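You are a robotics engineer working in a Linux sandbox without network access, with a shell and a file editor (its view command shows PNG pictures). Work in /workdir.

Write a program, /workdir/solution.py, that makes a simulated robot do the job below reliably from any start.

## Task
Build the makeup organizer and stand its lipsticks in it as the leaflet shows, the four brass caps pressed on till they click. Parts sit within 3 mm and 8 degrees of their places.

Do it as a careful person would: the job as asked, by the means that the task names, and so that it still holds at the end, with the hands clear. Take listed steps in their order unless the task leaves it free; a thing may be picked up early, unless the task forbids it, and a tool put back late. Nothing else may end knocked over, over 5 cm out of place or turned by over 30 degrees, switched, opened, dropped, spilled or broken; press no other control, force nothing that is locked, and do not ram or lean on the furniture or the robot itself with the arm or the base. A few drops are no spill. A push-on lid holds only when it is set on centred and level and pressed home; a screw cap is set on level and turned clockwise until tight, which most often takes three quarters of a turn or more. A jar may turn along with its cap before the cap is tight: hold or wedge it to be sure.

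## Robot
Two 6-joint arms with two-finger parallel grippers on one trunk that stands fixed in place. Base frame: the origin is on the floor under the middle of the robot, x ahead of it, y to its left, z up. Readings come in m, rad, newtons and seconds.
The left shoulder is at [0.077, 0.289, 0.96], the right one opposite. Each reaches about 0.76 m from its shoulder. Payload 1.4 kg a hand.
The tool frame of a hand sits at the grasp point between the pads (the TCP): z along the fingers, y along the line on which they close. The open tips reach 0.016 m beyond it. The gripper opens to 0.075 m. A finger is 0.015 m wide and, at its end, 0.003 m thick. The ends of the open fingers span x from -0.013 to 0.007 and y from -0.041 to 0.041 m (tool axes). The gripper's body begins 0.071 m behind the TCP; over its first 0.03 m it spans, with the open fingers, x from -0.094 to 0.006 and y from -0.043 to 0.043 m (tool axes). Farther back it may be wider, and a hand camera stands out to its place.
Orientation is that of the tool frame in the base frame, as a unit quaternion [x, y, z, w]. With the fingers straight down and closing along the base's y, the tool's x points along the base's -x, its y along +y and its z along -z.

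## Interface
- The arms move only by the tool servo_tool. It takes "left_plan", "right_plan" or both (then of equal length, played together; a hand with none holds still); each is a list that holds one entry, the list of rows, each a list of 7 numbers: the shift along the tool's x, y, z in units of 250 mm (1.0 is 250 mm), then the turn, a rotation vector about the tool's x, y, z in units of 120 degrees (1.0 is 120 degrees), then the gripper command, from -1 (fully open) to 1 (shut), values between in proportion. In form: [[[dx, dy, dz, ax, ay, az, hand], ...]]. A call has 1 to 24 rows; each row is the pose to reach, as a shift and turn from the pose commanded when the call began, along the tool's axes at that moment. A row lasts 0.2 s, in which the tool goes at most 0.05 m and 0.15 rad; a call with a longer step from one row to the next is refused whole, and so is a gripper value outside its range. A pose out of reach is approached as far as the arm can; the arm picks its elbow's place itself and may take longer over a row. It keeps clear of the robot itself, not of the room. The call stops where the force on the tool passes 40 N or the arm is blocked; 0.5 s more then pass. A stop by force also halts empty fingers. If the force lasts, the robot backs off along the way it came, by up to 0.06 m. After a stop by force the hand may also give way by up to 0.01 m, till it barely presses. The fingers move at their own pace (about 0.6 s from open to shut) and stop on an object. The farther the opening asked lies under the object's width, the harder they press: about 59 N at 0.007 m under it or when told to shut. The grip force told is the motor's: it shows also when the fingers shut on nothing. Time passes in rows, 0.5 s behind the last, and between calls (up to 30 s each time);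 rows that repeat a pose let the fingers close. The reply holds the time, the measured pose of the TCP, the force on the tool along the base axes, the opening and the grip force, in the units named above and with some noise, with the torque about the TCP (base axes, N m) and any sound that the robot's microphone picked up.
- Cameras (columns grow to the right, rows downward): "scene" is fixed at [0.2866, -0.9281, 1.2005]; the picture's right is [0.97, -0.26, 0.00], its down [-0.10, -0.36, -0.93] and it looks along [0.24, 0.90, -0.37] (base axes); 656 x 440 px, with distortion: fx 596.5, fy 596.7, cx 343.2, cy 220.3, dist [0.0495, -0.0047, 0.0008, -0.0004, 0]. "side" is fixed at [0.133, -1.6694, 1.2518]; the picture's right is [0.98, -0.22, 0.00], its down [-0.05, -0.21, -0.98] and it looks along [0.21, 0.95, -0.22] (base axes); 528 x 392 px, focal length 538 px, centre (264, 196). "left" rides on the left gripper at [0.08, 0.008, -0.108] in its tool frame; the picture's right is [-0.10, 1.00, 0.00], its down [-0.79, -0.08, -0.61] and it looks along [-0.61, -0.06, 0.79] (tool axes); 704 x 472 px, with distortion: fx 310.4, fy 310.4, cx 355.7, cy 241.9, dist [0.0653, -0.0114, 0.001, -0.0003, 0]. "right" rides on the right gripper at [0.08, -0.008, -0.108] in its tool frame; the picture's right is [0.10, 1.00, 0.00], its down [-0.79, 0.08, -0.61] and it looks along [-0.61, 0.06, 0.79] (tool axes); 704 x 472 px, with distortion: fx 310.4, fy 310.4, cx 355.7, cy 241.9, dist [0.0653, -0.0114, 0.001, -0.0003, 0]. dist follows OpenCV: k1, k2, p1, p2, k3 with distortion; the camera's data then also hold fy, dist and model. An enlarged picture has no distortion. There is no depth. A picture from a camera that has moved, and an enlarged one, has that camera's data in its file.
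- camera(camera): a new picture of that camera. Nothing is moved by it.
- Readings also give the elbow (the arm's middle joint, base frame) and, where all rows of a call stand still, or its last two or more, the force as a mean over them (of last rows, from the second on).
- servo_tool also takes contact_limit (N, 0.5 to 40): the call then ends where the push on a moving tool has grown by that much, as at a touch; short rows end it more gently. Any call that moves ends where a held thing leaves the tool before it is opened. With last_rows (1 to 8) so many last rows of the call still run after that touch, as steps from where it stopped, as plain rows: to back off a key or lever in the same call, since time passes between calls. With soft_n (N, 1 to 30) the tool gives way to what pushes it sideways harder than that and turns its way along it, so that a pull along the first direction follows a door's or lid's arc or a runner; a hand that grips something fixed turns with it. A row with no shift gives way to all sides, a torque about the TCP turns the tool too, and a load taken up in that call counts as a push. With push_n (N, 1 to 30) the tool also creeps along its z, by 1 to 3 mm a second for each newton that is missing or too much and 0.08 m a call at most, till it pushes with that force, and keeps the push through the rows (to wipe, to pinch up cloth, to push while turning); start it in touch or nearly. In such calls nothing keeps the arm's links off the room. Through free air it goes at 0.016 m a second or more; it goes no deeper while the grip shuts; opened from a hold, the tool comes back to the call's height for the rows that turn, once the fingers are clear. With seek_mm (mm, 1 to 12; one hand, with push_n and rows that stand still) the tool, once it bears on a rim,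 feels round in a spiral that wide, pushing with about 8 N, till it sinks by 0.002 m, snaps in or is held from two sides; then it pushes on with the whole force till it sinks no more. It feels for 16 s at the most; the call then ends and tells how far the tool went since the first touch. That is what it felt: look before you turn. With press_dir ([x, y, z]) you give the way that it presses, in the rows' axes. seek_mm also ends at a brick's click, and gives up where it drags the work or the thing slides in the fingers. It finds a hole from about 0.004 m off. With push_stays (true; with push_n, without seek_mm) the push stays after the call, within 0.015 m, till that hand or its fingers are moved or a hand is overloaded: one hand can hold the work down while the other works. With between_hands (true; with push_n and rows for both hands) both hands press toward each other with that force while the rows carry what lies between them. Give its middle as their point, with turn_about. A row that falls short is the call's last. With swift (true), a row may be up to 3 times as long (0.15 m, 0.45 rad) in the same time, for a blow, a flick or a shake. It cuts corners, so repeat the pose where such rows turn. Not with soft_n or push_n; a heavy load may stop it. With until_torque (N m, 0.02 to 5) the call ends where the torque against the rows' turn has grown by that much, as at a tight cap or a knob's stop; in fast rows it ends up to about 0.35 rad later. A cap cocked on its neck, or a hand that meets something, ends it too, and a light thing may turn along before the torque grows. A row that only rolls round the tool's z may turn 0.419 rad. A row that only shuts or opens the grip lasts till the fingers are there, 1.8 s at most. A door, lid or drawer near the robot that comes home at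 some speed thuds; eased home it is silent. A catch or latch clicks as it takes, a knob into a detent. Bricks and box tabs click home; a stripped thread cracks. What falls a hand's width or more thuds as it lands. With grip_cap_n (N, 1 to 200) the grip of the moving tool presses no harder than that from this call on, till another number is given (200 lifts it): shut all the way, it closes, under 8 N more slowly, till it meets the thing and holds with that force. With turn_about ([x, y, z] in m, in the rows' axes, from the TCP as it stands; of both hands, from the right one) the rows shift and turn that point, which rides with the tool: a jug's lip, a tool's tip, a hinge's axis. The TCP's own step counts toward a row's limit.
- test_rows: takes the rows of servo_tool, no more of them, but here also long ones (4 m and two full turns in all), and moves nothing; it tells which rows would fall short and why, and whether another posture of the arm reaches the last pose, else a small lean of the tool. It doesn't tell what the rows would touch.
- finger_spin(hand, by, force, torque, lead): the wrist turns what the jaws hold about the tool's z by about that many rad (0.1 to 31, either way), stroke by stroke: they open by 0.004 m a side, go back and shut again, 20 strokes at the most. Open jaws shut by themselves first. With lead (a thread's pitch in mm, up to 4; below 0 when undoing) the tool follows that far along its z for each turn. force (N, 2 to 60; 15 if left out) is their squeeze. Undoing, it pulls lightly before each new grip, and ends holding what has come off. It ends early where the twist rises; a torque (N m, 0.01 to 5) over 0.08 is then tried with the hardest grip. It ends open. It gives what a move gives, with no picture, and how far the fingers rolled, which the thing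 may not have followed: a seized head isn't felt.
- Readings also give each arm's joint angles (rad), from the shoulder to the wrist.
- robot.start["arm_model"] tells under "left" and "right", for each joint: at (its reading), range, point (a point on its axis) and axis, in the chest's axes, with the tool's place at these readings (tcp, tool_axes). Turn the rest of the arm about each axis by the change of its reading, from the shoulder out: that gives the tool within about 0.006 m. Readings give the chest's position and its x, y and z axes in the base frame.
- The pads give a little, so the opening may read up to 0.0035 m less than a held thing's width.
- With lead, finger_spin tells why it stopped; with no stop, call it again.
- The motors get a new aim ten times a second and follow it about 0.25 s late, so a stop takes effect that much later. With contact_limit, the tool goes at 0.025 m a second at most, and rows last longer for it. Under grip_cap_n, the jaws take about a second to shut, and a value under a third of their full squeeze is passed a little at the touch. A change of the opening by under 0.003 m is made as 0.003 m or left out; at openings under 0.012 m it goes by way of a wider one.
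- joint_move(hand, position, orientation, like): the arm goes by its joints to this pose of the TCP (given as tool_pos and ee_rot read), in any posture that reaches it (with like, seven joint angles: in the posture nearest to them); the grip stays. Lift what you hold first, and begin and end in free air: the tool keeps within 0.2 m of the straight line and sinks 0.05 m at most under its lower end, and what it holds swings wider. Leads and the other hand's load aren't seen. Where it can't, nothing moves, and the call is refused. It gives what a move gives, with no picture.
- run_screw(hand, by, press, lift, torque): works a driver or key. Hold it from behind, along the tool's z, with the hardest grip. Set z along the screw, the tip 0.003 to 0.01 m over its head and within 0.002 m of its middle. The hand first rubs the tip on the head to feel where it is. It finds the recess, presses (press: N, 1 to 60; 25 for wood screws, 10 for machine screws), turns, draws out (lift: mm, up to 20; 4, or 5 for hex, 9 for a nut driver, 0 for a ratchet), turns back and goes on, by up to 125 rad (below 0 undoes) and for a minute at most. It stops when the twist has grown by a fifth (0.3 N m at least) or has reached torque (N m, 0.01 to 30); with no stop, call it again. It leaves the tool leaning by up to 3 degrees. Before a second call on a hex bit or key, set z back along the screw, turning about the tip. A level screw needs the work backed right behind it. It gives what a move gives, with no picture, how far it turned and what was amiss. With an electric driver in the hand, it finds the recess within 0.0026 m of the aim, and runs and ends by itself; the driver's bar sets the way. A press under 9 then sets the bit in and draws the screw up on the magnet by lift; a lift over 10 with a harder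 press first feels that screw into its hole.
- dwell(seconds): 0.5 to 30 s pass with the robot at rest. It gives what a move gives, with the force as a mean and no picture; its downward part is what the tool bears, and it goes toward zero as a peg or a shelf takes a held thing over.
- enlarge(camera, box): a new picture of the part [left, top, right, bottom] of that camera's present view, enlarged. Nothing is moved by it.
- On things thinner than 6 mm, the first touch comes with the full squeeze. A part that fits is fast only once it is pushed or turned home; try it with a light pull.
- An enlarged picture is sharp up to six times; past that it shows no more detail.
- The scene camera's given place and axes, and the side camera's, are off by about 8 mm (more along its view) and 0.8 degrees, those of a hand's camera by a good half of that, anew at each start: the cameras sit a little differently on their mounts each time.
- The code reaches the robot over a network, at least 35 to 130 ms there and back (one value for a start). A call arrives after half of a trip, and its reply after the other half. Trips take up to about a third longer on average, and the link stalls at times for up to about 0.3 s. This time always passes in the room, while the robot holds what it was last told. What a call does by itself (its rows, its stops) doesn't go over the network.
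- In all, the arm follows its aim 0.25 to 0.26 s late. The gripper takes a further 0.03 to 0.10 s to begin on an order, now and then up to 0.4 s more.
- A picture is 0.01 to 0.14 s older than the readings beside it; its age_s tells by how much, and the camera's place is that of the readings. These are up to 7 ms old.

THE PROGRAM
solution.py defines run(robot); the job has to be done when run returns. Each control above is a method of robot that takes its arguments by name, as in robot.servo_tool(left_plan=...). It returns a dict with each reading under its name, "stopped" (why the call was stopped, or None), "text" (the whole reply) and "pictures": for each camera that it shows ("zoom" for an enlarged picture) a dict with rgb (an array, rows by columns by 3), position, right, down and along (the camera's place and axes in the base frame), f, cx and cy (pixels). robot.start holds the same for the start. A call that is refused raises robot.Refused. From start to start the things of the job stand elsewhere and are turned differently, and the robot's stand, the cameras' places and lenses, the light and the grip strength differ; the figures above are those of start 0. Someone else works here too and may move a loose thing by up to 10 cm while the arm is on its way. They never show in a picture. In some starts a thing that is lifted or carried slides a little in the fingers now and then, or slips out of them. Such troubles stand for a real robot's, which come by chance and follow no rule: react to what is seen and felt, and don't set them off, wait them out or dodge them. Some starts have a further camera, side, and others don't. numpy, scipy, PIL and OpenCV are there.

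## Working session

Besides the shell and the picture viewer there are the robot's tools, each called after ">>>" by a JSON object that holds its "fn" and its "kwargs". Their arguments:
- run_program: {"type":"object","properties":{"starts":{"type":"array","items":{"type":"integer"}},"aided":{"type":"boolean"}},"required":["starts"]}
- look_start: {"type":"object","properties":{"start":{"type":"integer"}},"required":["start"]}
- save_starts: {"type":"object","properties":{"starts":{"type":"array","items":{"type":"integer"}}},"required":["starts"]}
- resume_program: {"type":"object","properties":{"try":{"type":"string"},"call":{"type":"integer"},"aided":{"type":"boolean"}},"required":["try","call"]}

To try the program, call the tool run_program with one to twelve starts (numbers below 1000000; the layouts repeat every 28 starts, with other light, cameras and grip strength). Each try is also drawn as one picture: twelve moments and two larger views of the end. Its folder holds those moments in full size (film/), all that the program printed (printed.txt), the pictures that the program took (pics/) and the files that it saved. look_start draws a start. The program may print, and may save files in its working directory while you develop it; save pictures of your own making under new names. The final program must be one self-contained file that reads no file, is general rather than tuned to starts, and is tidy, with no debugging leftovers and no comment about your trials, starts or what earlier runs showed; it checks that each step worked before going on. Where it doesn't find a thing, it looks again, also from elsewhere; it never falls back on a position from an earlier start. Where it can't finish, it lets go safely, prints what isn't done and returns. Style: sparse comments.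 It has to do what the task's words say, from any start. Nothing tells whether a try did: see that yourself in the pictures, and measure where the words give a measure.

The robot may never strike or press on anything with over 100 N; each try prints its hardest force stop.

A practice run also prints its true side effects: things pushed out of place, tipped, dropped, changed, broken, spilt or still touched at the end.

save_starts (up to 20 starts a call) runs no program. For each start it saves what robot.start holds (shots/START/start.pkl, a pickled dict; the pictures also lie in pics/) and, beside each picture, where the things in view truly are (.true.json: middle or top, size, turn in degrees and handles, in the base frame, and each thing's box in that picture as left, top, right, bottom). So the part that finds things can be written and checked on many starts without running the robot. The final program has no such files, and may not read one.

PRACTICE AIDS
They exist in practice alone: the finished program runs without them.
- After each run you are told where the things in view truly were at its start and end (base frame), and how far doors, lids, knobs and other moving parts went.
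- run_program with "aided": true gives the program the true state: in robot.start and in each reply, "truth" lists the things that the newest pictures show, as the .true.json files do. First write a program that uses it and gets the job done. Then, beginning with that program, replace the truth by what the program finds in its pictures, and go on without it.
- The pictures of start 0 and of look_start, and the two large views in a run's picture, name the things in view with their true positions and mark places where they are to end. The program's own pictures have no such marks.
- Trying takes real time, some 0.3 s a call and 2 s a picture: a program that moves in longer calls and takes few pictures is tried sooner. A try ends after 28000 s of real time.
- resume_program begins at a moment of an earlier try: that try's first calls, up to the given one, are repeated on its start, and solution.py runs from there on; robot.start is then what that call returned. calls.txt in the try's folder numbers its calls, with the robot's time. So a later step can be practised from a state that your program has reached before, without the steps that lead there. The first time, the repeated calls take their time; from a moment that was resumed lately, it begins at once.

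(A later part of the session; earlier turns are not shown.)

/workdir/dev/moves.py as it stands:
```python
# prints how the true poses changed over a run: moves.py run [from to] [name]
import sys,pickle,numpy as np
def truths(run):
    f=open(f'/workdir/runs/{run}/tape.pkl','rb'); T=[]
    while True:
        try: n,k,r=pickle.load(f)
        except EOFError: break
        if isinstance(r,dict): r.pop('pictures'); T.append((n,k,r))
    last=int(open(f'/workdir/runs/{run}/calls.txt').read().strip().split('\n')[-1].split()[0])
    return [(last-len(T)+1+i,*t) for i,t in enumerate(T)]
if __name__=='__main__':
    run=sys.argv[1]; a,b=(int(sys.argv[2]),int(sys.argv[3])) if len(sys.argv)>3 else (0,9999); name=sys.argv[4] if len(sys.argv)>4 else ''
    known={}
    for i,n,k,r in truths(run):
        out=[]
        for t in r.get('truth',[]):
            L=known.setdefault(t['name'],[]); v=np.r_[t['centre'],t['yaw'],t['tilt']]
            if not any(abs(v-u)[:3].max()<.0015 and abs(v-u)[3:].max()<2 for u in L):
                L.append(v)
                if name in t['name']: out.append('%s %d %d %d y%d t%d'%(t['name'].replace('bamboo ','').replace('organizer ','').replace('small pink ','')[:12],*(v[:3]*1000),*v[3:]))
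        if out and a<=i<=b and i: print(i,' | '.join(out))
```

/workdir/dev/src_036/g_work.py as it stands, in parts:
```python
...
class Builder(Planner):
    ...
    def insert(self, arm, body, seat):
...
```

>>> {"fn": "run_program", "kwargs": {"starts": [176,177,178,180,182,184,186,188,190,191,194,203], "aided": true}}

```text
start 176: the program ran to its end; ended at 1465 s after 816 calls; force stops 0; side effects: none; picture: runs/036_start176/film.png
truly, at the start (base frame, m): organizer base middle [0.562, -0.047, 0.78], turned 119.0 degrees; bamboo wall panel middle [0.462, -0.249, 0.773], turned -77.0 degrees; bamboo wall panel middle [0.473, -0.293, 0.773], turned -77.0 degrees; bamboo wall panel middle [0.483, -0.337, 0.773], turned -77.0 degrees; organizer deck middle [0.614, 0.263, 0.755], turned -91.0 degrees; small pink drawer middle [0.397, 0.361, 0.763], turned 15.0 degrees; small pink drawer middle [0.406, 0.207, 0.763], turned -112.0 degrees; long divider middle [0.592, -0.295, 0.762], turned 0.0 degrees; short divider middle [0.492, -0.376, 0.762], turned -77.0 degrees; short divider middle [0.501, -0.415, 0.762], turned -77.0 degrees; framed mirror panel middle [0.632, -0.295, 0.8], turned -90.0 degrees; green brush cup middle [0.41, -0.5, 0.777], turned -97.0 degrees; red lipstick tube middle [0.395, -0.108, 0.778], turned -91.0 degrees; purple lipstick tube middle [0.377, -0.026, 0.778], turned -8.0 degrees; orange lipstick tube middle [0.38, 0.062, 0.778], turned -150.0 degrees; brass rod cap middle [0.369, -0.278, 0.747], turned 61.0 degrees
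truly, at the end (base frame, m): organizer base middle [0.444, -0.098, 0.78], turned 175.0 degrees; bamboo wall panel middle [0.345, -0.089, 0.776], turned -5.0 degrees; bamboo wall panel middle [0.445, -0.098, 0.776], turned -5.0 degrees; bamboo wall panel middle [0.545, -0.106, 0.776], turned -5.0 degrees; organizer deck middle [0.444, -0.098, 0.819], turned 175.0 degrees; small pink drawer middle [0.396, -0.088, 0.777], turned 175.0 degrees; small pink drawer middle [0.494, -0.097, 0.777], turned 175.0 degrees; long divider middle [0.488, -0.088, 0.829], turned -95.0 degrees; short divider middle [0.503, -0.089, 0.829], turned -5.0 degrees; short divider middle [0.474, -0.087, 0.829], turned -5.0 degrees; framed mirror panel middle [0.441, -0.144, 0.867], turned 175.0 degrees; green brush cup middle [0.388, -0.082, 0.849], turned -79.0 degrees; red lipstick tube middle [0.518, -0.076, 0.85], turned -41.0 degrees; purple lipstick tube middle [0.488, -0.073, 0.85], turned 7.0 degrees; orange lipstick tube middle [0.46, -0.073, 0.85], turned -172.0 degrees; brass rod cap middle [0.561, -0.159, 0.819], turned 33.0 degrees
Trouble: the cap is not where it was
Trouble: the drawer is not shut
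The organizer is built.

start 177: the program ran to its end; ended at 2427 s after 1336 calls; force stops 0; side effects: none; picture: runs/036_start177/film.png
truly, at the start (base frame, m): organizer base middle [0.579, 0.026, 0.78], turned 99.0 degrees; bamboo wall panel middle [0.533, -0.205, 0.773], turned -99.0 degrees; bamboo wall panel middle [0.526, -0.25, 0.773], turned -99.0 degrees; bamboo wall panel middle [0.519, -0.294, 0.773], turned -99.0 degrees; organizer deck middle [0.631, 0.357, 0.755], turned 98.0 degrees; small pink drawer middle [0.435, 0.412, 0.763], turned -82.0 degrees; small pink drawer middle [0.416, 0.253, 0.763], turned -93.0 degrees; long divider middle [0.636, -0.212, 0.762], turned 9.0 degrees; short divider middle [0.512, -0.334, 0.762], turned -99.0 degrees; short divider middle [0.506, -0.373, 0.762], turned -99.0 degrees; framed mirror panel middle [0.676, -0.206, 0.8], turned -81.0 degrees; green brush cup middle [0.79, -0.252, 0.777], turned 45.0 degrees; red lipstick tube middle [0.402, -0.115, 0.778], turned -175.0 degrees; purple lipstick tube middle [0.398, 0.112, 0.778], turned -122.0 degrees; orange lipstick tube middle [0.396, 0.061, 0.778], turned -154.0 degrees; brass rod cap middle [0.413, -0.202, 0.747], turned 50.0 degrees
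truly, at the end (base frame, m): organizer base middle [0.483, -0.058, 0.78], turned 160.0 degrees; bamboo wall panel middle [0.577, -0.092, 0.776], turned -20.0 degrees; bamboo wall panel middle [0.483, -0.058, 0.776], turned -20.0 degrees; bamboo wall panel middle [0.389, -0.023, 0.776], turned -20.0 degrees; organizer deck middle [0.484, -0.058, 0.819], turned 160.0 degrees; small pink drawer middle [0.439, -0.036, 0.777], turned 160.0 degrees; small pink drawer middle [0.531, -0.07, 0.777], turned 160.0 degrees; long divider middle [0.528, -0.059, 0.829], turned -110.0 degrees; short divider middle [0.514, -0.054, 0.829], turned -20.0 degrees; short divider middle [0.542, -0.064, 0.829], turned -20.0 degrees; framed mirror panel middle [0.468, -0.101, 0.867], turned 159.0 degrees; green brush cup middle [0.434, -0.026, 0.849], turned 25.0 degrees; red lipstick tube middle [0.56, -0.057, 0.85], turned 66.0 degrees; purple lipstick tube middle [0.533, -0.047, 0.85], turned -52.0 degrees; orange lipstick tube middle [0.507, -0.036, 0.85], turned -129.0 degrees; brass rod cap middle [0.351, -0.062, 0.819], turned 89.0 degrees
Trouble: a part is not to be found
Trouble: a part is not to be found
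Trouble: a part is not to be found
Trouble: a part is not to be found
Trouble: a part is not to be found
Trouble: a part is not to be found
Trouble: a part is not to be found
Trouble: a part is not to be found
Not done: cap

start 178: the program ran to its end; ended at 1499 s after 863 calls; force stops 0; side effects: none; picture: runs/036_start178/film.png
truly, at the start (base frame, m): organizer base middle [0.609, -0.045, 0.78], turned -102.0 degrees; bamboo wall panel middle [0.484, -0.245, 0.773], turned -101.0 degrees; bamboo wall panel middle [0.476, -0.289, 0.773], turned -101.0 degrees; bamboo wall panel middle [0.467, -0.333, 0.773], turned -101.0 degrees; organizer deck middle [0.62, 0.255, 0.755], turned -90.0 degrees; small pink drawer middle [0.455, 0.452, 0.763], turned -115.0 degrees; small pink drawer middle [0.456, 0.225, 0.763], turned 101.0 degrees; long divider middle [0.632, -0.327, 0.762], turned 18.0 degrees; short divider middle [0.459, -0.373, 0.762], turned -101.0 degrees; short divider middle [0.451, -0.412, 0.762], turned -101.0 degrees; framed mirror panel middle [0.67, -0.315, 0.8], turned -72.0 degrees; green brush cup middle [0.573, -0.597, 0.777], turned 5.0 degrees; red lipstick tube middle [0.474, -0.113, 0.778], turned -59.0 degrees; purple lipstick tube middle [0.376, -0.281, 0.778], turned 35.0 degrees; orange lipstick tube middle [0.368, -0.023, 0.778], turned -81.0 degrees; brass rod cap middle [0.37, -0.172, 0.747], turned 13.0 degrees
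truly, at the end (base frame, m): organizer base middle [0.483, -0.034, 0.78], turned -94.0 degrees; bamboo wall panel middle [0.491, 0.066, 0.776], turned -94.0 degrees; bamboo wall panel middle [0.483, -0.033, 0.776], turned -94.0 degrees; bamboo wall panel middle [0.475, -0.134, 0.776], turned -94.0 degrees; organizer deck middle [0.483, -0.033, 0.819], turned -94.0 degrees; small pink drawer middle [0.474, -0.084, 0.777], turned -94.0 degrees; small pink drawer middle [0.48, 0.017, 0.777], turned -93.0 degrees; long divider middle [0.472, 0.01, 0.829], turned 175.0 degrees; short divider middle [0.47, -0.005, 0.829], turned -95.0 degrees; short divider middle [0.473, 0.025, 0.829], turned -94.0 degrees; framed mirror panel middle [0.529, -0.036, 0.867], turned -94.0 degrees; green brush cup middle [0.467, -0.09, 0.849], turned 15.0 degrees; red lipstick tube middle [0.46, 0.04, 0.85], turned -77.0 degrees; purple lipstick tube middle [0.458, 0.012, 0.85], turned 16.0 degrees; orange lipstick tube middle [0.455, -0.017, 0.85], turned 84.0 degrees; brass rod cap middle [0.542, 0.084, 0.819], turned -35.0 degrees
Trouble: the drawer is not where it was
The organizer is built.

start 180: the program ran to its end; ended at 1916 s after 1081 calls; force stops 0; side effects: none; picture: runs/036_start180/film.png
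truly, at the start (base frame, m): organizer base middle [0.656, 0.11, 0.78], turned -95.0 degrees; bamboo wall panel middle [0.498, -0.06, 0.773], turned -93.0 degrees; bamboo wall panel middle [0.496, -0.105, 0.773], turned -93.0 degrees; bamboo wall panel middle [0.494, -0.15, 0.773], turned -93.0 degrees; organizer deck middle [0.785, 0.363, 0.755], turned -12.0 degrees; small pink drawer middle [0.555, 0.553, 0.763], turned -2.0 degrees; small pink drawer middle [0.536, 0.33, 0.763], turned -98.0 degrees; long divider middle [0.599, -0.146, 0.762], turned -11.0 degrees; short divider middle [0.492, -0.19, 0.762], turned -93.0 degrees; short divider middle [0.49, -0.23, 0.762], turned -93.0 degrees; framed mirror panel middle [0.638, -0.153, 0.8], turned -101.0 degrees; green brush cup middle [0.733, -0.295, 0.777], turned -149.0 degrees; red lipstick tube middle [0.435, 0.134, 0.778], turned 87.0 degrees; purple lipstick tube middle [0.773, 0.031, 0.778], turned -103.0 degrees; orange lipstick tube middle [0.463, 0.023, 0.778], turned 67.0 degrees; brass rod cap middle [0.488, 0.113, 0.747], turned 113.0 degrees
truly, at the end (base frame, m): organizer base middle [0.53, 0.06, 0.78], turned 163.0 degrees; bamboo wall panel middle [0.626, 0.031, 0.776], turned 163.0 degrees; bamboo wall panel middle [0.435, 0.09, 0.776], turned 163.0 degrees; bamboo wall panel middle [0.531, 0.06, 0.776], turned 163.0 degrees; organizer deck middle [0.53, 0.059, 0.819], turned 163.0 degrees; small pink drawer middle [0.58, 0.05, 0.777], turned 163.0 degrees; small pink drawer middle [0.485, 0.079, 0.777], turned 163.0 degrees; long divider middle [0.574, 0.06, 0.829], turned -107.0 degrees; short divider middle [0.56, 0.064, 0.829], turned 163.0 degrees; short divider middle [0.588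, 0.055, 0.829], turned -15.0 degrees; framed mirror panel middle [0.516, 0.015, 0.867], turned 163.0 degrees; green brush cup middle [0.478, 0.087, 0.849], turned -106.0 degrees; red lipstick tube middle [0.605, 0.065, 0.85], turned 15.0 degrees; purple lipstick tube middle [0.579, 0.072, 0.85], turned 148.0 degrees; orange lipstick tube middle [0.551, 0.082, 0.85], turned 150.0 degrees; brass rod cap middle [0.428, 0.143, 0.819], turned -24.0 degrees
Trouble: the wall has moved
Trouble: no way to move the short divider
Trouble: no way to move the short divider
The organizer is built.

start 182: the program ran to its end; ended at 1402 s after 784 calls; force stops 0; side effects: none; picture: runs/036_start182/film.png
truly, at the start (base frame, m): organizer base middle [0.502, -0.073, 0.78], turned -7.0 degrees; bamboo wall panel middle [0.446, -0.25, 0.773], turned -97.0 degrees; bamboo wall panel middle [0.441, -0.295, 0.773], turned -97.0 degrees; bamboo wall panel middle [0.436, -0.339, 0.773], turned -97.0 degrees; organizer deck middle [0.668, 0.411, 0.755], turned -38.0 degrees; small pink drawer middle [0.425, 0.413, 0.763], turned 13.0 degrees; small pink drawer middle [0.416, 0.23, 0.763], turned -73.0 degrees; long divider middle [0.565, -0.231, 0.762], turned -11.0 degrees; short divider middle [0.431, -0.379, 0.762], turned -97.0 degrees; short divider middle [0.426, -0.419, 0.762], turned -97.0 degrees; framed mirror panel middle [0.604, -0.239, 0.8], turned -101.0 degrees; green brush cup middle [0.688, -0.343, 0.777], turned -115.0 degrees; red lipstick tube middle [0.62, 0.105, 0.778], turned -145.0 degrees; purple lipstick tube middle [0.315, 0.156, 0.778], turned -11.0 degrees; orange lipstick tube middle [0.391, 0.059, 0.778], turned -93.0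 degrees; brass rod cap middle [0.535, -0.36, 0.747], turned -176.0 degrees
truly, at the end (base frame, m): organizer base middle [0.444, 0.001, 0.78], turned -85.0 degrees; bamboo wall panel middle [0.436, 0.101, 0.776], turned -85.0 degrees; bamboo wall panel middle [0.444, 0.001, 0.776], turned -85.0 degrees; bamboo wall panel middle [0.453, -0.099, 0.776], turned -85.0 degrees; organizer deck middle [0.445, 0.002, 0.819], turned -85.0 degrees; small pink drawer middle [0.443, -0.05, 0.777], turned -85.0 degrees; small pink drawer middle [0.435, 0.05, 0.777], turned -85.0 degrees; long divider middle [0.427, 0.043, 0.829], turned 5.0 degrees; short divider middle [0.426, 0.058, 0.829], turned -85.0 degrees; short divider middle [0.428, 0.028, 0.829], turned -85.0 degrees; framed mirror panel middle [0.491, 0.006, 0.867], turned -85.0 degrees; green brush cup middle [0.438, -0.057, 0.849], turned -35.0 degrees; red lipstick tube middle [0.41, 0.071, 0.85], turned 160.0 degrees; purple lipstick tube middle [0.413, 0.042, 0.85], turned -111.0 degrees; orange lipstick tube middle [0.416, 0.013, 0.85], turned -62.0 degrees; brass rod cap middle [0.504, -0.116, 0.819], turned -127.0 degrees
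The organizer is built.

start 184: the program ran to its end; ended at 1558 s after 884 calls; force stops 0; side effects: none; picture: runs/036_start184/film.png
truly, at the start (base frame, m): organizer base middle [0.584, 0.004, 0.78], turned -87.0 degrees; bamboo wall panel middle [0.529, -0.218, 0.773], turned -87.0 degrees; bamboo wall panel middle [0.531, -0.263, 0.773], turned -87.0 degrees; bamboo wall panel middle [0.534, -0.308, 0.773], turned -87.0 degrees; organizer deck middle [0.744, 0.395, 0.755], turned -98.0 degrees; small pink drawer middle [0.462, 0.406, 0.763], turned -62.0 degrees; small pink drawer middle [0.443, 0.231, 0.763], turned 174.0 degrees; long divider middle [0.665, -0.296, 0.762], turned -39.0 degrees; short divider middle [0.536, -0.348, 0.762], turned -87.0 degrees; short divider middle [0.538, -0.388, 0.762], turned -87.0 degrees; framed mirror panel middle [0.696, -0.322, 0.8], turned -129.0 degrees; green brush cup middle [0.392, -0.293, 0.777], turned -63.0 degrees; red lipstick tube middle [0.479, 0.019, 0.778], turned -108.0 degrees; purple lipstick tube middle [0.706, -0.018, 0.778], turned -53.0 degrees; orange lipstick tube middle [0.352, 0.274, 0.778], turned 113.0 degrees; brass rod cap middle [0.429, -0.066, 0.747], turned 33.0 degrees
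truly, at the end (base frame, m): organizer base middle [0.486, -0.011, 0.78], turned -83.0 degrees; bamboo wall panel middle [0.475, 0.089, 0.776], turned -83.0 degrees; bamboo wall panel middle [0.497, -0.11, 0.776], turned -84.0 degrees; bamboo wall panel middle [0.486, -0.011, 0.776], turned -83.0 degrees; organizer deck middle [0.486, -0.011, 0.819], turned -83.0 degrees; small pink drawer middle [0.475, 0.039, 0.777], turned -83.0 degrees; small pink drawer middle [0.486, -0.061, 0.777], turned -84.0 degrees; long divider middle [0.468, 0.029, 0.829], turned 7.0 degrees; short divider middle [0.466, 0.044, 0.829], turned -82.0 degrees; short divider middle [0.469, 0.015, 0.829], turned -83.0 degrees; framed mirror panel middle [0.532, -0.006, 0.867], turned -83.0 degrees; green brush cup middle [0.481, -0.069, 0.849], turned 46.0 degrees; red lipstick tube middle [0.451, 0.057, 0.85], turned -149.0 degrees; purple lipstick tube middle [0.454, 0.028, 0.85], turned -93.0 degrees; orange lipstick tube middle [0.457, 0.0, 0.85], turned 134.0 degrees; brass rod cap middle [0.55, -0.126, 0.819], turned 57.0 degrees
The organizer is built.

start 186: the program ran to its end; ended at 1390 s after 771 calls; force stops 0; side effects: none; picture: runs/036_start186/film.png
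truly, at the start (base frame, m): organizer base middle [0.458, 0.0, 0.78], turned -95.0 degrees; bamboo wall panel middle [0.5, -0.199, 0.773], turned -105.0 degrees; bamboo wall panel middle [0.488, -0.242, 0.773], turned -105.0 degrees; bamboo wall panel middle [0.476, -0.285, 0.773], turned -105.0 degrees; organizer deck middle [0.628, 0.307, 0.755], turned 174.0 degrees; small pink drawer middle [0.411, 0.455, 0.763], turned 85.0 degrees; small pink drawer middle [0.376, 0.246, 0.763], turned -76.0 degrees; long divider middle [0.581, -0.331, 0.762], turned 7.0 degrees; short divider middle [0.465, -0.324, 0.762], turned -105.0 degrees; short divider middle [0.454, -0.362, 0.762], turned -105.0 degrees; framed mirror panel middle [0.621, -0.327, 0.8], turned -83.0 degrees; green brush cup middle [0.625, -0.466, 0.777], turned -146.0 degrees; red lipstick tube middle [0.52, 0.195, 0.778], turned -105.0 degrees; purple lipstick tube middle [0.565, -0.095, 0.778], turned 9.0 degrees; orange lipstick tube middle [0.312, -0.002, 0.778], turned -59.0 degrees; brass rod cap middle [0.412, -0.438, 0.747], turned 155.0 degrees
truly, at the end (base frame, m): organizer base middle [0.458, 0.0, 0.78], turned -95.0 degrees; bamboo wall panel middle [0.468, 0.099, 0.776], turned -95.0 degrees; bamboo wall panel middle [0.459, 0.0, 0.776], turned -95.0 degrees; bamboo wall panel middle [0.449, -0.1, 0.776], turned -95.0 degrees; organizer deck middle [0.459, -0.001, 0.819], turned -95.0 degrees; small pink drawer middle [0.458, 0.05, 0.777], turned -95.0 degrees; small pink drawer middle [0.449, -0.049, 0.777], turned -95.0 degrees; long divider middle [0.449, 0.042, 0.829], turned 174.0 degrees; short divider middle [0.447, 0.027, 0.829], turned -95.0 degrees; short divider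 middle [0.45, 0.056, 0.829], turned -95.0 degrees; framed mirror panel middle [0.504, -0.005, 0.867], turned -95.0 degrees; green brush cup middle [0.442, -0.057, 0.849], turned -151.0 degrees; red lipstick tube middle [0.438, 0.073, 0.85], turned 176.0 degrees; purple lipstick tube middle [0.435, 0.043, 0.85], turned 34.0 degrees; orange lipstick tube middle [0.43, 0.016, 0.85], turned 43.0 degrees; brass rod cap middle [0.497, -0.127, 0.819], turned 120.0 degrees
Trouble: the drawer is not shut
The organizer is built.

start 188: the program ran to its end; ended at 2189 s after 1253 calls; force stops 0; side effects: none; picture: runs/036_start188/film.png
truly, at the start (base frame, m): organizer base middle [0.628, -0.042, 0.78], turned -99.0 degrees; bamboo wall panel middle [0.54, -0.301, 0.773], turned -95.0 degrees; bamboo wall panel middle [0.536, -0.345, 0.773], turned -95.0 degrees; bamboo wall panel middle [0.531, -0.39, 0.773], turned -95.0 degrees; organizer deck middle [0.645, 0.324, 0.755], turned 112.0 degrees; small pink drawer middle [0.417, 0.351, 0.763], turned 104.0 degrees; small pink drawer middle [0.418, 0.155, 0.763], turned -84.0 degrees; long divider middle [0.748, -0.267, 0.762], turned -2.0 degrees; short divider middle [0.528, -0.43, 0.762], turned -95.0 degrees; short divider middle [0.524, -0.47, 0.762], turned -95.0 degrees; framed mirror panel middle [0.788, -0.268, 0.8], turned -92.0 degrees; green brush cup middle [0.419, -0.286, 0.777], turned -98.0 degrees; red lipstick tube middle [0.516, 0.111, 0.778], turned -89.0 degrees; purple lipstick tube middle [0.474, -0.042, 0.778], turned -20.0 degrees; orange lipstick tube middle [0.447, -0.103, 0.778], turned 69.0 degrees; brass rod cap middle [0.513, -0.202, 0.747], turned -175.0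 degrees
truly, at the end (base frame, m): organizer base middle [0.442, -0.018, 0.78], turned -88.0 degrees; bamboo wall panel middle [0.442, -0.018, 0.776], turned -88.0 degrees; bamboo wall panel middle [0.446, -0.118, 0.776], turned -88.0 degrees; bamboo wall panel middle [0.438, 0.082, 0.776], turned -88.0 degrees; organizer deck middle [0.442, -0.018, 0.819], turned -87.0 degrees; small pink drawer middle [0.382, 0.03, 0.777], turned -87.0 degrees; small pink drawer middle [0.379, -0.071, 0.777], turned -87.0 degrees; long divider middle [0.426, 0.024, 0.829], turned 2.0 degrees; short divider middle [0.427, 0.01, 0.829], turned -87.0 degrees; short divider middle [0.426, 0.038, 0.829], turned -86.0 degrees; framed mirror panel middle [0.488, -0.017, 0.867], turned -87.0 degrees; green brush cup middle [0.433, -0.076, 0.849], turned -154.0 degrees; red lipstick tube middle [0.41, 0.052, 0.85], turned -140.0 degrees; purple lipstick tube middle [0.411, 0.022, 0.85], turned -21.0 degrees; orange lipstick tube middle [0.414, -0.004, 0.85], turned 30.0 degrees; brass rod cap middle [0.397, -0.142, 0.819], turned -95.0 degrees
Trouble: the wall has moved
Trouble: the cap has moved
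Trouble: the right arm was stopped: out of reach
Trouble: the left arm was stopped: out of reach
Trouble: the right arm was stopped: out of reach
Trouble: the left arm was stopped: out of reach
Trouble: the left arm was stopped: out of reach
Trouble: the right arm was stopped: out of reach
Trouble: the left arm was stopped: out of reach
Trouble: the left arm was stopped: out of reach
Trouble: the left arm was stopped: out of reach
Trouble: the right arm was stopped: out of reach
Trouble: the right arm was stopped: out of reach
Trouble: the left arm was stopped: out of reach
Not done: drawer, drawer

start 190: the program ran to its end; ended at 1609 s after 878 calls; force stops 0; side effects: none; picture: runs/036_start190/film.png
truly, at the start (base frame, m): organizer base middle [0.609, 0.03, 0.78], turned -87.0 degrees; bamboo wall panel middle [0.525, -0.16, 0.773], turned -90.0 degrees; bamboo wall panel middle [0.525, -0.205, 0.773], turned -90.0 degrees; bamboo wall panel middle [0.525, -0.25, 0.773], turned -90.0 degrees; organizer deck middle [0.729, 0.395, 0.755], turned -124.0 degrees; small pink drawer middle [0.497, 0.461, 0.763], turned 47.0 degrees; small pink drawer middle [0.395, 0.287, 0.763], turned -129.0 degrees; long divider middle [0.663, -0.224, 0.762], turned 20.0 degrees; short divider middle [0.525, -0.29, 0.762], turned -90.0 degrees; short divider middle [0.525, -0.33, 0.762], turned -90.0 degrees; framed mirror panel middle [0.701, -0.21, 0.8], turned -70.0 degrees; green brush cup middle [0.441, -0.365, 0.777], turned -119.0 degrees; red lipstick tube middle [0.487, 0.119, 0.778], turned 68.0 degrees; purple lipstick tube middle [0.371, -0.088, 0.778], turned -45.0 degrees; orange lipstick tube middle [0.637, 0.202, 0.778],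 turned 2.0 degrees; brass rod cap middle [0.477, 0.043, 0.747], turned 79.0 degrees
truly, at the end (base frame, m): organizer base middle [0.496, 0.04, 0.78], turned -82.0 degrees; bamboo wall panel middle [0.482, 0.14, 0.776], turned -82.0 degrees; bamboo wall panel middle [0.496, 0.041, 0.776], turned -82.0 degrees; bamboo wall panel middle [0.51, -0.059, 0.776], turned -82.0 degrees; organizer deck middle [0.496, 0.04, 0.819], turned -82.0 degrees; small pink drawer middle [0.484, 0.091, 0.777], turned -82.0 degrees; small pink drawer middle [0.497, -0.01, 0.777], turned -82.0 degrees; long divider middle [0.477, 0.079, 0.829], turned 7.0 degrees; short divider middle [0.479, 0.065, 0.829], turned -82.0 degrees; short divider middle [0.475, 0.094, 0.829], turned -82.0 degrees; framed mirror panel middle [0.542, 0.047, 0.867], turned -82.0 degrees; green brush cup middle [0.493, -0.019, 0.849], turned 10.0 degrees; red lipstick tube middle [0.458, 0.107, 0.85], turned 32.0 degrees; purple lipstick tube middle [0.462, 0.078, 0.85], turned -172.0 degrees; orange lipstick tube middle [0.468, 0.049, 0.85], turned -73.0 degrees; brass rod cap middle [0.562, -0.074, 0.819], turned 57.0 degrees
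Trouble: the cap is not where it was
Trouble: the drawer is not shut
The organizer is built.

start 191: the program ran to its end; ended at 1473 s after 849 calls; force stops 0; side effects: none; picture: runs/036_start191/film.png
truly, at the start (base frame, m): organizer base middle [0.598, 0.099, 0.78], turned 2.0 degrees; bamboo wall panel middle [0.491, -0.127, 0.773], turned -69.0 degrees; bamboo wall panel middle [0.508, -0.169, 0.773], turned -69.0 degrees; bamboo wall panel middle [0.524, -0.211, 0.773], turned -69.0 degrees; organizer deck middle [0.614, 0.339, 0.755], turned -90.0 degrees; small pink drawer middle [0.459, 0.455, 0.763], turned -159.0 degrees; small pink drawer middle [0.465, 0.263, 0.763], turned -176.0 degrees; long divider middle [0.663, -0.174, 0.762], turned 22.0 degrees; short divider middle [0.539, -0.248, 0.762], turned -69.0 degrees; short divider middle [0.553, -0.285, 0.762], turned -69.0 degrees; framed mirror panel middle [0.7, -0.159, 0.8], turned -68.0 degrees; green brush cup middle [0.459, -0.418, 0.777], turned 171.0 degrees; red lipstick tube middle [0.776, 0.324, 0.778], turned -143.0 degrees; purple lipstick tube middle [0.372, 0.084, 0.778], turned -164.0 degrees; orange lipstick tube middle [0.395, -0.084, 0.778], turned 163.0 degrees; brass rod cap middle [0.378, 0.024, 0.747], turned 171.0 degrees
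truly, at the end (base frame, m): organizer base middle [0.455, 0.083, 0.78], turned -65.0 degrees; bamboo wall panel middle [0.497, -0.008, 0.776], turned -65.0 degrees; bamboo wall panel middle [0.455, 0.083, 0.776], turned -65.0 degrees; bamboo wall panel middle [0.413, 0.175, 0.776], turned -65.0 degrees; organizer deck middle [0.455, 0.084, 0.819], turned -65.0 degrees; small pink drawer middle [0.429, 0.127, 0.777], turned -66.0 degrees; small pink drawer middle [0.471, 0.035, 0.777], turned -65.0 degrees; long divider middle [0.425, 0.115, 0.829], turned -155.0 degrees; short divider middle [0.419, 0.128, 0.829], turned -65.0 degrees; short divider middle [0.431, 0.102, 0.829], turned -63.0 degrees; framed mirror panel middle [0.498, 0.102, 0.867], turned -65.0 degrees; green brush cup middle [0.468, 0.026, 0.849], turned -61.0 degrees; red lipstick tube middle [0.401, 0.136, 0.85], turned 136.0 degrees; purple lipstick tube middle [0.411, 0.11, 0.85], turned 101.0 degrees; orange lipstick tube middle [0.423, 0.084, 0.85], turned 128.0 degrees; brass rod cap middle [0.449, 0.215, 0.819], turned -29.0 degrees
The organizer is built.

start 194: the program ran to its end; ended at 1387 s after 776 calls; force stops 0; side effects: none; picture: runs/036_start194/film.png
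truly, at the start (base frame, m): organizer base middle [0.541, 0.021, 0.78], turned -93.0 degrees; bamboo wall panel middle [0.486, -0.159, 0.773], turned -84.0 degrees; bamboo wall panel middle [0.49, -0.204, 0.773], turned -84.0 degrees; bamboo wall panel middle [0.495, -0.248, 0.773], turned -84.0 degrees; organizer deck middle [0.57, 0.355, 0.755], turned -90.0 degrees; small pink drawer middle [0.367, 0.345, 0.763], turned 164.0 degrees; small pink drawer middle [0.379, 0.088, 0.763], turned 28.0 degrees; long divider middle [0.619, -0.256, 0.762], turned -12.0 degrees; short divider middle [0.499, -0.288, 0.762], turned -84.0 degrees; short divider middle [0.504, -0.328, 0.762], turned -84.0 degrees; framed mirror panel middle [0.658, -0.265, 0.8], turned -102.0 degrees; green brush cup middle [0.439, -0.435, 0.777], turned 174.0 degrees; red lipstick tube middle [0.428, 0.243, 0.778], turned -18.0 degrees; purple lipstick tube middle [0.443, 0.2, 0.778], turned -95.0 degrees; orange lipstick tube middle [0.456, 0.315, 0.778], turned 178.0 degrees; brass rod cap middle [0.338, -0.372, 0.747], turned -124.0 degrees
truly, at the end (base frame, m): organizer base middle [0.479, 0.024, 0.78], turned -85.0 degrees; bamboo wall panel middle [0.471, 0.124, 0.776], turned -85.0 degrees; bamboo wall panel middle [0.479, 0.024, 0.776], turned -85.0 degrees; bamboo wall panel middle [0.488, -0.076, 0.776], turned -85.0 degrees; organizer deck middle [0.479, 0.024, 0.819], turned -85.0 degrees; small pink drawer middle [0.478, -0.027, 0.777], turned -85.0 degrees; small pink drawer middle [0.469, 0.073, 0.777], turned -85.0 degrees; long divider middle [0.462, 0.064, 0.829], turned 5.0 degrees; short divider middle [0.461, 0.079, 0.829], turned -85.0 degrees; short divider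 middle [0.463, 0.05, 0.829], turned -85.0 degrees; framed mirror panel middle [0.528, 0.027, 0.867], turned -85.0 degrees; green brush cup middle [0.473, -0.036, 0.849], turned -61.0 degrees; red lipstick tube middle [0.445, 0.092, 0.85], turned 3.0 degrees; purple lipstick tube middle [0.447, 0.063, 0.85], turned -8.0 degrees; orange lipstick tube middle [0.449, 0.034, 0.85], turned 47.0 degrees; brass rod cap middle [0.518, 0.15, 0.819], turned 3.0 degrees
The organizer is built.

start 203: the program ran to its end; ended at 1590 s after 893 calls; force stops 0; side effects: none; picture: runs/036_start203/film.png
truly, at the start (base frame, m): organizer base middle [0.559, 0.158, 0.78], turned -99.0 degrees; bamboo wall panel middle [0.471, -0.054, 0.773], turned -86.0 degrees; bamboo wall panel middle [0.474, -0.098, 0.773], turned -86.0 degrees; bamboo wall panel middle [0.477, -0.143, 0.773], turned -86.0 degrees; organizer deck middle [0.598, 0.498, 0.755], turned -75.0 degrees; small pink drawer middle [0.403, 0.544, 0.763], turned 121.0 degrees; small pink drawer middle [0.422, 0.392, 0.763], turned 4.0 degrees; long divider middle [0.597, -0.111, 0.762], turned -4.0 degrees; short divider middle [0.48, -0.183, 0.762], turned -86.0 degrees; short divider middle [0.482, -0.223, 0.762], turned -86.0 degrees; framed mirror panel middle [0.637, -0.113, 0.8], turned -94.0 degrees; green brush cup middle [0.327, -0.036, 0.777], turned 20.0 degrees; red lipstick tube middle [0.375, 0.053, 0.778], turned -56.0 degrees; purple lipstick tube middle [0.311, 0.145, 0.778], turned 149.0 degrees; orange lipstick tube middle [0.43, 0.118, 0.778], turned 70.0 degrees; brass rod cap middle [0.67, -0.034, 0.747], turned 142.0 degrees
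truly, at the end (base frame, m): organizer base middle [0.406, 0.089, 0.78], turned 175.0 degrees; bamboo wall panel middle [0.306, 0.097, 0.776], turned 175.0 degrees; bamboo wall panel middle [0.506, 0.08, 0.776], turned 175.0 degrees; bamboo wall panel middle [0.406, 0.088, 0.776], turned 175.0 degrees; organizer deck middle [0.405, 0.088, 0.819], turned 175.0 degrees; small pink drawer middle [0.357, 0.098, 0.777], turned 175.0 degrees; small pink drawer middle [0.457, 0.089, 0.777], turned 175.0 degrees; long divider middle [0.448, 0.098, 0.829], turned -95.0 degrees; short divider middle [0.433, 0.1, 0.829], turned -5.0 degrees; short divider middle [0.463, 0.097, 0.829], turned -5.0 degrees; framed mirror panel middle [0.402, 0.042, 0.867], turned 175.0 degrees; green brush cup middle [0.348, 0.104, 0.849], turned 125.0 degrees; red lipstick tube middle [0.48, 0.109, 0.85], turned -126.0 degrees; purple lipstick tube middle [0.45, 0.113, 0.85], turned -47.0 degrees; orange lipstick tube middle [0.422, 0.114, 0.85], turned 32.0 degrees; brass rod cap middle [0.523, 0.028, 0.819], turned 64.0 degrees
Trouble: the red lipstick has moved
Trouble: the cap is not where it was
Trouble: the cap did not click
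Trouble: the drawer is not shut
The organizer is built.
```

```bash
cd /workdir; grep -n "guess cap\|missing\|missed cap" runs/036_start177/log.txt | head -60 | cut -c1-150; python - <<'E'
import sys; sys.path.insert(0,'dev')
from moves import truths
seen={}
for i,n,k,r in truths('036_start177'):
    for t in r.get('truth',[]):
        if 'cap' in t['name']:
            key=tuple(round(x,2) for x in t['centre'])
            seen.setdefault(key,[]).append(i)
for k,v in seen.items(): print(k,len(v),v[0],v[-1])
E
grep -n "site:\|now at\|^push\|TROUBLE\|pushed\|GIVE" runs/036_start188/log.txt | cut -c1-160 | head -50
```

```text
33:   guess cap 0.7 [0.46 0.04] 0 True 0.84 23 10
34:   guess cap 0.65 [0.44 0.  ] 0 True 0.82 25 12
35:   guess cap 0.69 [0.45 0.04] 0 True 0.83 22 10
36:   guess cap 0.44 [ 0.41 -0.21] 0 True 0.75 23 10
66:   guess cap 0.77 [ 0.72 -0.23] 0 False 0.56 19 6
71:missing [('cap', False)]
80:missing [('cap', False)]
88:missing [('cap', False)]
98:missing [('cap', False)]
479:   guess cap 0.4 [ 0.64 -0.08] 0 None 0.0 0 0
527:   guess cap 0.36 [ 0.64 -0.08] 0 None 0.0 0 0
575:   guess cap 0.33 [ 0.64 -0.08] 0 None 0.0 0 0
671:   guess cap 0.33 [ 0.64 -0.08] 0 None 0.0 0 0
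720:   guess cap 0.39 [ 0.64 -0.01] 0 None 0.0 0 0
721:   guess cap 0.37 [ 0.64 -0.01] 0 None 0.0 0 0
722:   guess cap 0.34 [ 0.63 -0.02] 0 None 0.0 0 0
769:   guess cap 0.32 [ 0.64 -0.08] 0 None 0.0 0 0
(0.41, -0.2, 0.75) 804 0 803
(0.41, -0.2, 0.78) 2 804 805
(0.35, -0.06, 0.84) 2 806 807
(0.35, -0.06, 0.83) 8 808 815
(0.35, -0.06, 0.82) 521 816 1336
184:site: stay 89.4 best 89.4 ideal 37.8
208:site: stay 86.2 best 86.2 ideal 36.6
219:TROUBLE the wall has moved 
221:site: stay 85.7 best 85.7 ideal 36.6
366:site: stay 82.5 best 37.4 ideal 36.6 left wall [0.48 0.02] -90 ['red lipstick', 'purple lipstick', 'orange lipstick', 'cap']
390:site: stay 83.9 best 38.6 ideal 35.4 left wall [0.48 0.02] -90 ['red lipstick', 'orange lipstick', 'cap', 'red lipstick', 'red lipstick']
410:site: stay 82.2 best 37.4 ideal 34.2 left wall [0.48 0.02] -90 ['red lipstick', 'cap', 'red lipstick', 'red lipstick']
449:site: stay 81.5 best 36.3 ideal 33.1 left wall [0.48 0.02] -90 ['red lipstick', 'red lipstick', 'red lipstick']
468:site: stay 81.6 best 32.6 ideal 31.9 left wall [0.48 0.02] -90 []
479:now at [0.5  0.02 0.74] -84.64476046127864
481:site: stay 29.3 best 29.3 ideal 29.3
763:TROUBLE the cap has moved 
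889:push right tilt 42 cost 1.2 []
890:TROUBLE the right arm was stopped: out of reach 
892:push left tilt 42 cost 1.2 []
893:TROUBLE the left arm was stopped: out of reach 
895:push right tilt 47 cost 1.3 []
896:TROUBLE the right arm was stopped: out of reach 
898:push left tilt 47 cost 1.3 []
899:TROUBLE the left arm was stopped: out of reach 
901:push left tilt 51 cost 1.3 []
902:TROUBLE the left arm was stopped: out of reach 
904:push right tilt 51 cost 1.4 []
905:TROUBLE the right arm was stopped: out of reach 
907:GIVE UP ['drawer']
957:push left tilt 42 cost 1.1 []
958:TROUBLE the left arm was stopped: out of reach 
960:push left tilt 47 cost 1.2 []
961:TROUBLE the left arm was stopped: out of reach 
963:push left tilt 42 cost 1.4 []
964:TROUBLE the left arm was stopped: out of reach 
966:push right tilt 42 cost 1.4 []
967:TROUBLE the right arm was stopped: out of reach 
969:push right tilt 42 cost 1.4 []
970:TROUBLE the right arm was stopped: out of reach 
972:push left tilt 42 cost 1.4 []
973:TROUBLE the left arm was stopped: out of reach 
975:GIVE UP ['drawer']
```

View /workdir/runs/036_start177/film.png

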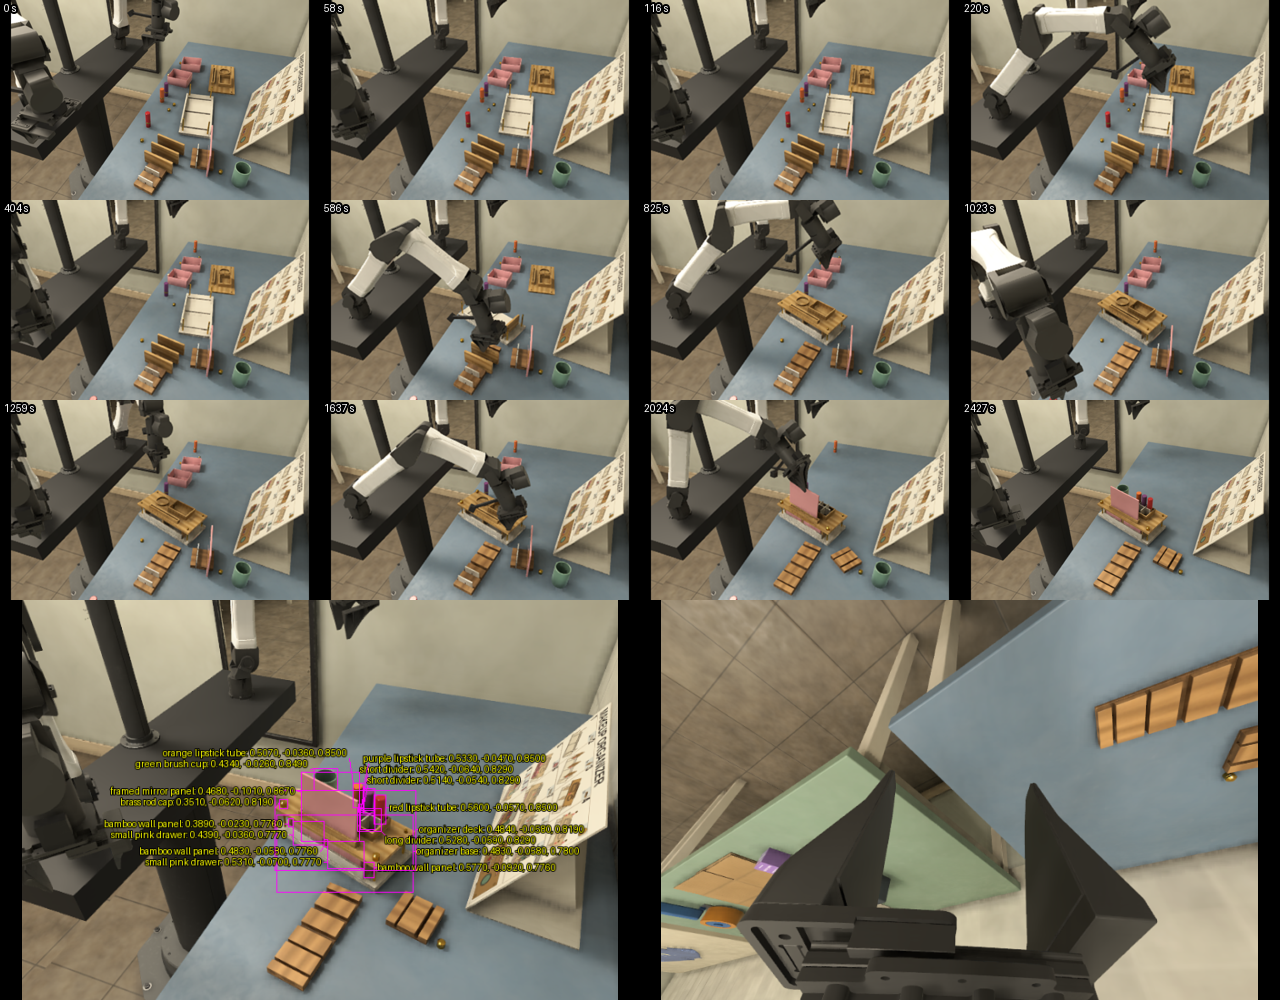

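```bash
cd /workdir; sed -n 480,900p runs/036_start188/log.txt | grep -v "drive\|picture\|  look\|passed\|in hand\|watch\|scene \|cross" | cut -c1-170 | tail -60; python - <<'E'
import sys; sys.path.insert(0,'dev')
from moves import truths
import numpy as np
n0=0; last=None
for i,n,k,r in truths('036_start188'):
    b=[t for t in r.get('truth',[]) if 'base' in t['name']]
    if b and (last is None or np.hypot(*(np.array(b[0]['centre'])-last)[:2])>.004): last=np.array(b[0]['centre']); print(i,n,last,b[0]['yaw'])
    if 'out of reach' in r.get('text','') and n0<3:
        n0+=1; print(i,n,{a:len(v[0]) for a,v in k.items() if 'plan' in a},r['text'][:900])
E
```

```text
   refit cup
placed deck [ 0.31  0.22  0.12 -0.12  0.04  0.26]
CHECKPOINT 492  cpu 223 rss 293
plan cap left row 4 tilt 10 skew 0 0 cost 0.4 0.5 0.9 seat []
took cap miss 1.4 gap 13.2 51.1
   press 4 [ 0.06 -0.06  1.25 -0.1   0.13  0.  ] 
   press 7 [ 0.09  0.    0.23 -0.19  0.18  0.  ] snap
placed cap [ 0.01  0.    0.02 -0.01  0.01  0.  ]
CHECKPOINT 520  cpu 230 rss 293
plan cap right row 5 tilt 20 skew 0 0 cost 0.5 0.5 1.0 seat []
took cap miss 1.5 gap 13.2 50.8
   refit base
   press 4 [ 0.34 -0.29  0.53 -0.03 -0.04 -0.  ] 
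   press 7 [ 0.5  -0.1   0.32 -0.15 -0.16 -0.  ] 
   press 10 [ 0.81 -0.38 -1.1   0.04 -0.11  0.  ] snap
placed cap [ 0.02  0.01 -0.02  0.01  0.   -0.  ]
CHECKPOINT 548  cpu 237 rss 293
plan cap right row 5 tilt 20 skew 0 0 cost 0.5 0.5 1.0 seat []
   refit cup
   refit cap
   missed cap 1
TROUBLE the cap has moved 
CHECKPOINT 550  cpu 240 rss 293
plan cap right row 6 tilt 28 skew 0 0 cost 0.6 0.5 1.1 seat []
   faint cup
took cap miss 0.8 gap 13.2 50.6
   faint cup
   missed cap 0
   refit base
   press 4 [-0.39  0.2   0.56 -0.02  0.12  0.  ] 
   press 7 [-0.02 -0.57 -1.16 -0.07  0.07  0.  ] snap
placed cap [-0.04  0.01  0.01  0.    0.01 -0.  ]
CHECKPOINT 576  cpu 247 rss 293
   refit cup
   guess cap 0.72 [ 0.5  -0.18] 0 True 0.66 24 9
CHECKPOINT 604  cpu 252 rss 293
plan cap right row 7 tilt 35 skew 0 0 cost 1.0 0.8 1.8 seat []
   faint cup
took cap miss 0.7 gap 13.0 51.1
   press 4 [ 0.57 -0.12 -0.46 -0.25 -0.2  -0.  ] 
   press 7 [ 0.27 -1.25 -1.54 -0.05 -0.07 -0.  ] 
   press 10 [ 0.49 -1.31 -3.26 -0.51 -0.33 -0.  ] snap
placed cap [-0.03 -0.01 -0.02 -0.01 -0.01 -0.  ]
CHECKPOINT 629  cpu 257 rss 293
plan drawer left row 22 tilt 10 skew 0 0 cost 0.3 0.3 0.6 seat []
took drawer miss 1.2 gap 2.5 51.1
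placed drawer [-0.53 -0.81 55.89 -2.05  1.02 -0.15]
CHECKPOINT 667  cpu 261 rss 293
push right tilt 42 cost 1.2 []
TROUBLE the right arm was stopped: out of reach 
CHECKPOINT 672  cpu 261 rss 293
push left tilt 42 cost 1.2 []
TROUBLE the left arm was stopped: out of reach 
CHECKPOINT 675  cpu 262 rss 293
push right tilt 47 cost 1.3 []
TROUBLE the right arm was stopped: out of reach 
CHECKPOINT 679  cpu 262 rss 293
push left tilt 47 cost 1.3 []
TROUBLE the left arm was stopped: out of reach 
CHECKPOINT 682  cpu 262 rss 293
0 start [ 0.628 -0.042  0.78 ] -99.0
302 servo_tool [ 0.516 -0.024  0.78 ] -90.0
303 servo_tool [ 0.443 -0.017  0.78 ] -88.0
671 servo_tool {'right_plan': 5} time_s: 1175.6
left_tool_pos: [0.2562, 0.4595, 1.0038]
left_ee_rot: [-0.301, 0.949, 0.05, 0.081]
left_force: [3.2, 0.5, 1.8]
left_moment: [-0.06, 0.01, -0.03]
left_finger_gap: 0.0215
left_grasp_force: 0.1
left_joint angles: [-0.651, -0.077, 0.0, 1.789, 1.241, 1.611, -0.038]
left_elbow: [0.06, 0.3001, 1.223]
right_tool_pos: [0.2945, 0.0389, 0.8448]
right_ee_rot: [-0.257, 0.894, 0.105, 0.351]
right_force: [0.8, 0.7, 3.3]
right_moment: [-0.08, 0.08, 0.05]
right_finger_gap: 0.0
right_grasp_force: 39.2
right_joint angles: [1.058, 0.29, 0.0, 2.204, -0.044, 1.895, 0.38]
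right_elbow: [0.1071, -0.217, 1.2131]
right hand out of reach, approached as far as the arm can: row 2 (row 2: the arm would meet the robot's body; short by 0.005 m and 0.0 rad)
right joints allow a turn about the tool's z of: [0.0, -2.269]
chest position: [0.0001, 0.0, 0.9599]
chest axes: [[1.0, 0.0, 0.0], [0.0, 1.0, 0.0], [0.0
674 servo_tool {'left_plan': 24} time_s: 1187.1
left_tool_pos: [0.3013, 0.0167, 0.8447]
left_ee_rot: [-0.249, 0.897, 0.091, 0.354]
left_force: [-0.5, -1.7, 1.5]
left_moment: [0.07, -0.03, -0.01]
left_finger_gap: 0.0
left_grasp_force: 34.9
left_joint angles: [1.084, 0.501, 0.0, 1.812, 0.864, 2.32, 1.641]
left_elbow: [0.1291, 0.1699, 1.192]
left hand out of reach, approached as far as the arm can: row 22 (row 22: the arm would meet the robot's body; short by 0.007 m and 0.0 rad)
right_tool_pos: [0.1928, -0.5102, 1.0128]
right_ee_rot: [0.361, 0.924, -0.072, 0.104]
right_force: [1.6, 0.9, -2.1]
right_moment: [-0.09, 0.01, -0.09]
right_finger_gap: 0.0
right_grasp_force: 39.5
right_joint angles: [-0.967, -0.152, 0.0, 1.824, 1.216, 1.574, -0.223]
right_elbow: [0.0489, -0.283, 1.221]
left joints allow a turn about the tool's z of: [0.0, -0.349]
chest position: [0.0001, 0.0, 0.9599]
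chest axes: [[1.0, 0.0, 0.0], [0.0, 1.0, 0.0],
678 servo_tool {'right_plan': 5} time_s: 1199.0
left_tool_pos: [0.2578, 0.4585, 1.0043]
left_ee_rot: [-0.306, 0.947, 0.047, 0.083]
left_force: [0.8, -0.2, -1.5]
left_moment: [0.04, -0.03, 0.11]
left_finger_gap: 0.0
left_grasp_force: 34.9
left_joint angles: [-0.649, -0.072, 0.0, 1.784, 1.243, 1.604, -0.028]
left_elbow: [0.0608, 0.301, 1.2229]
right_tool_pos: [0.2981, 0.0426, 0.8583]
right_ee_rot: [-0.25, 0.879, 0.113, 0.389]
right_force: [1.4, 0.9, 2.9]
right_moment: [-0.06, 0.07, 0.03]
right_finger_gap: 0.0
right_grasp_force: 39.5
right_joint angles: [1.072, 0.253, 0.0, 2.243, -0.122, 1.941, 0.367]
right_elbow: [0.1007, -0.224, 1.2157]
right hand out of reach, approached as far as the arm can: row 2 (row 2: the arm would meet the robot's body; short by 0.022 m and 0.0 rad)
right joints allow a turn about the tool's z of: [1.745, -2.443]
chest position: [0.0001, 0.0, 0.9599]
chest axes: [[1.0, 0.0, 0.0], [0.0, 1.0, 0.0],
```

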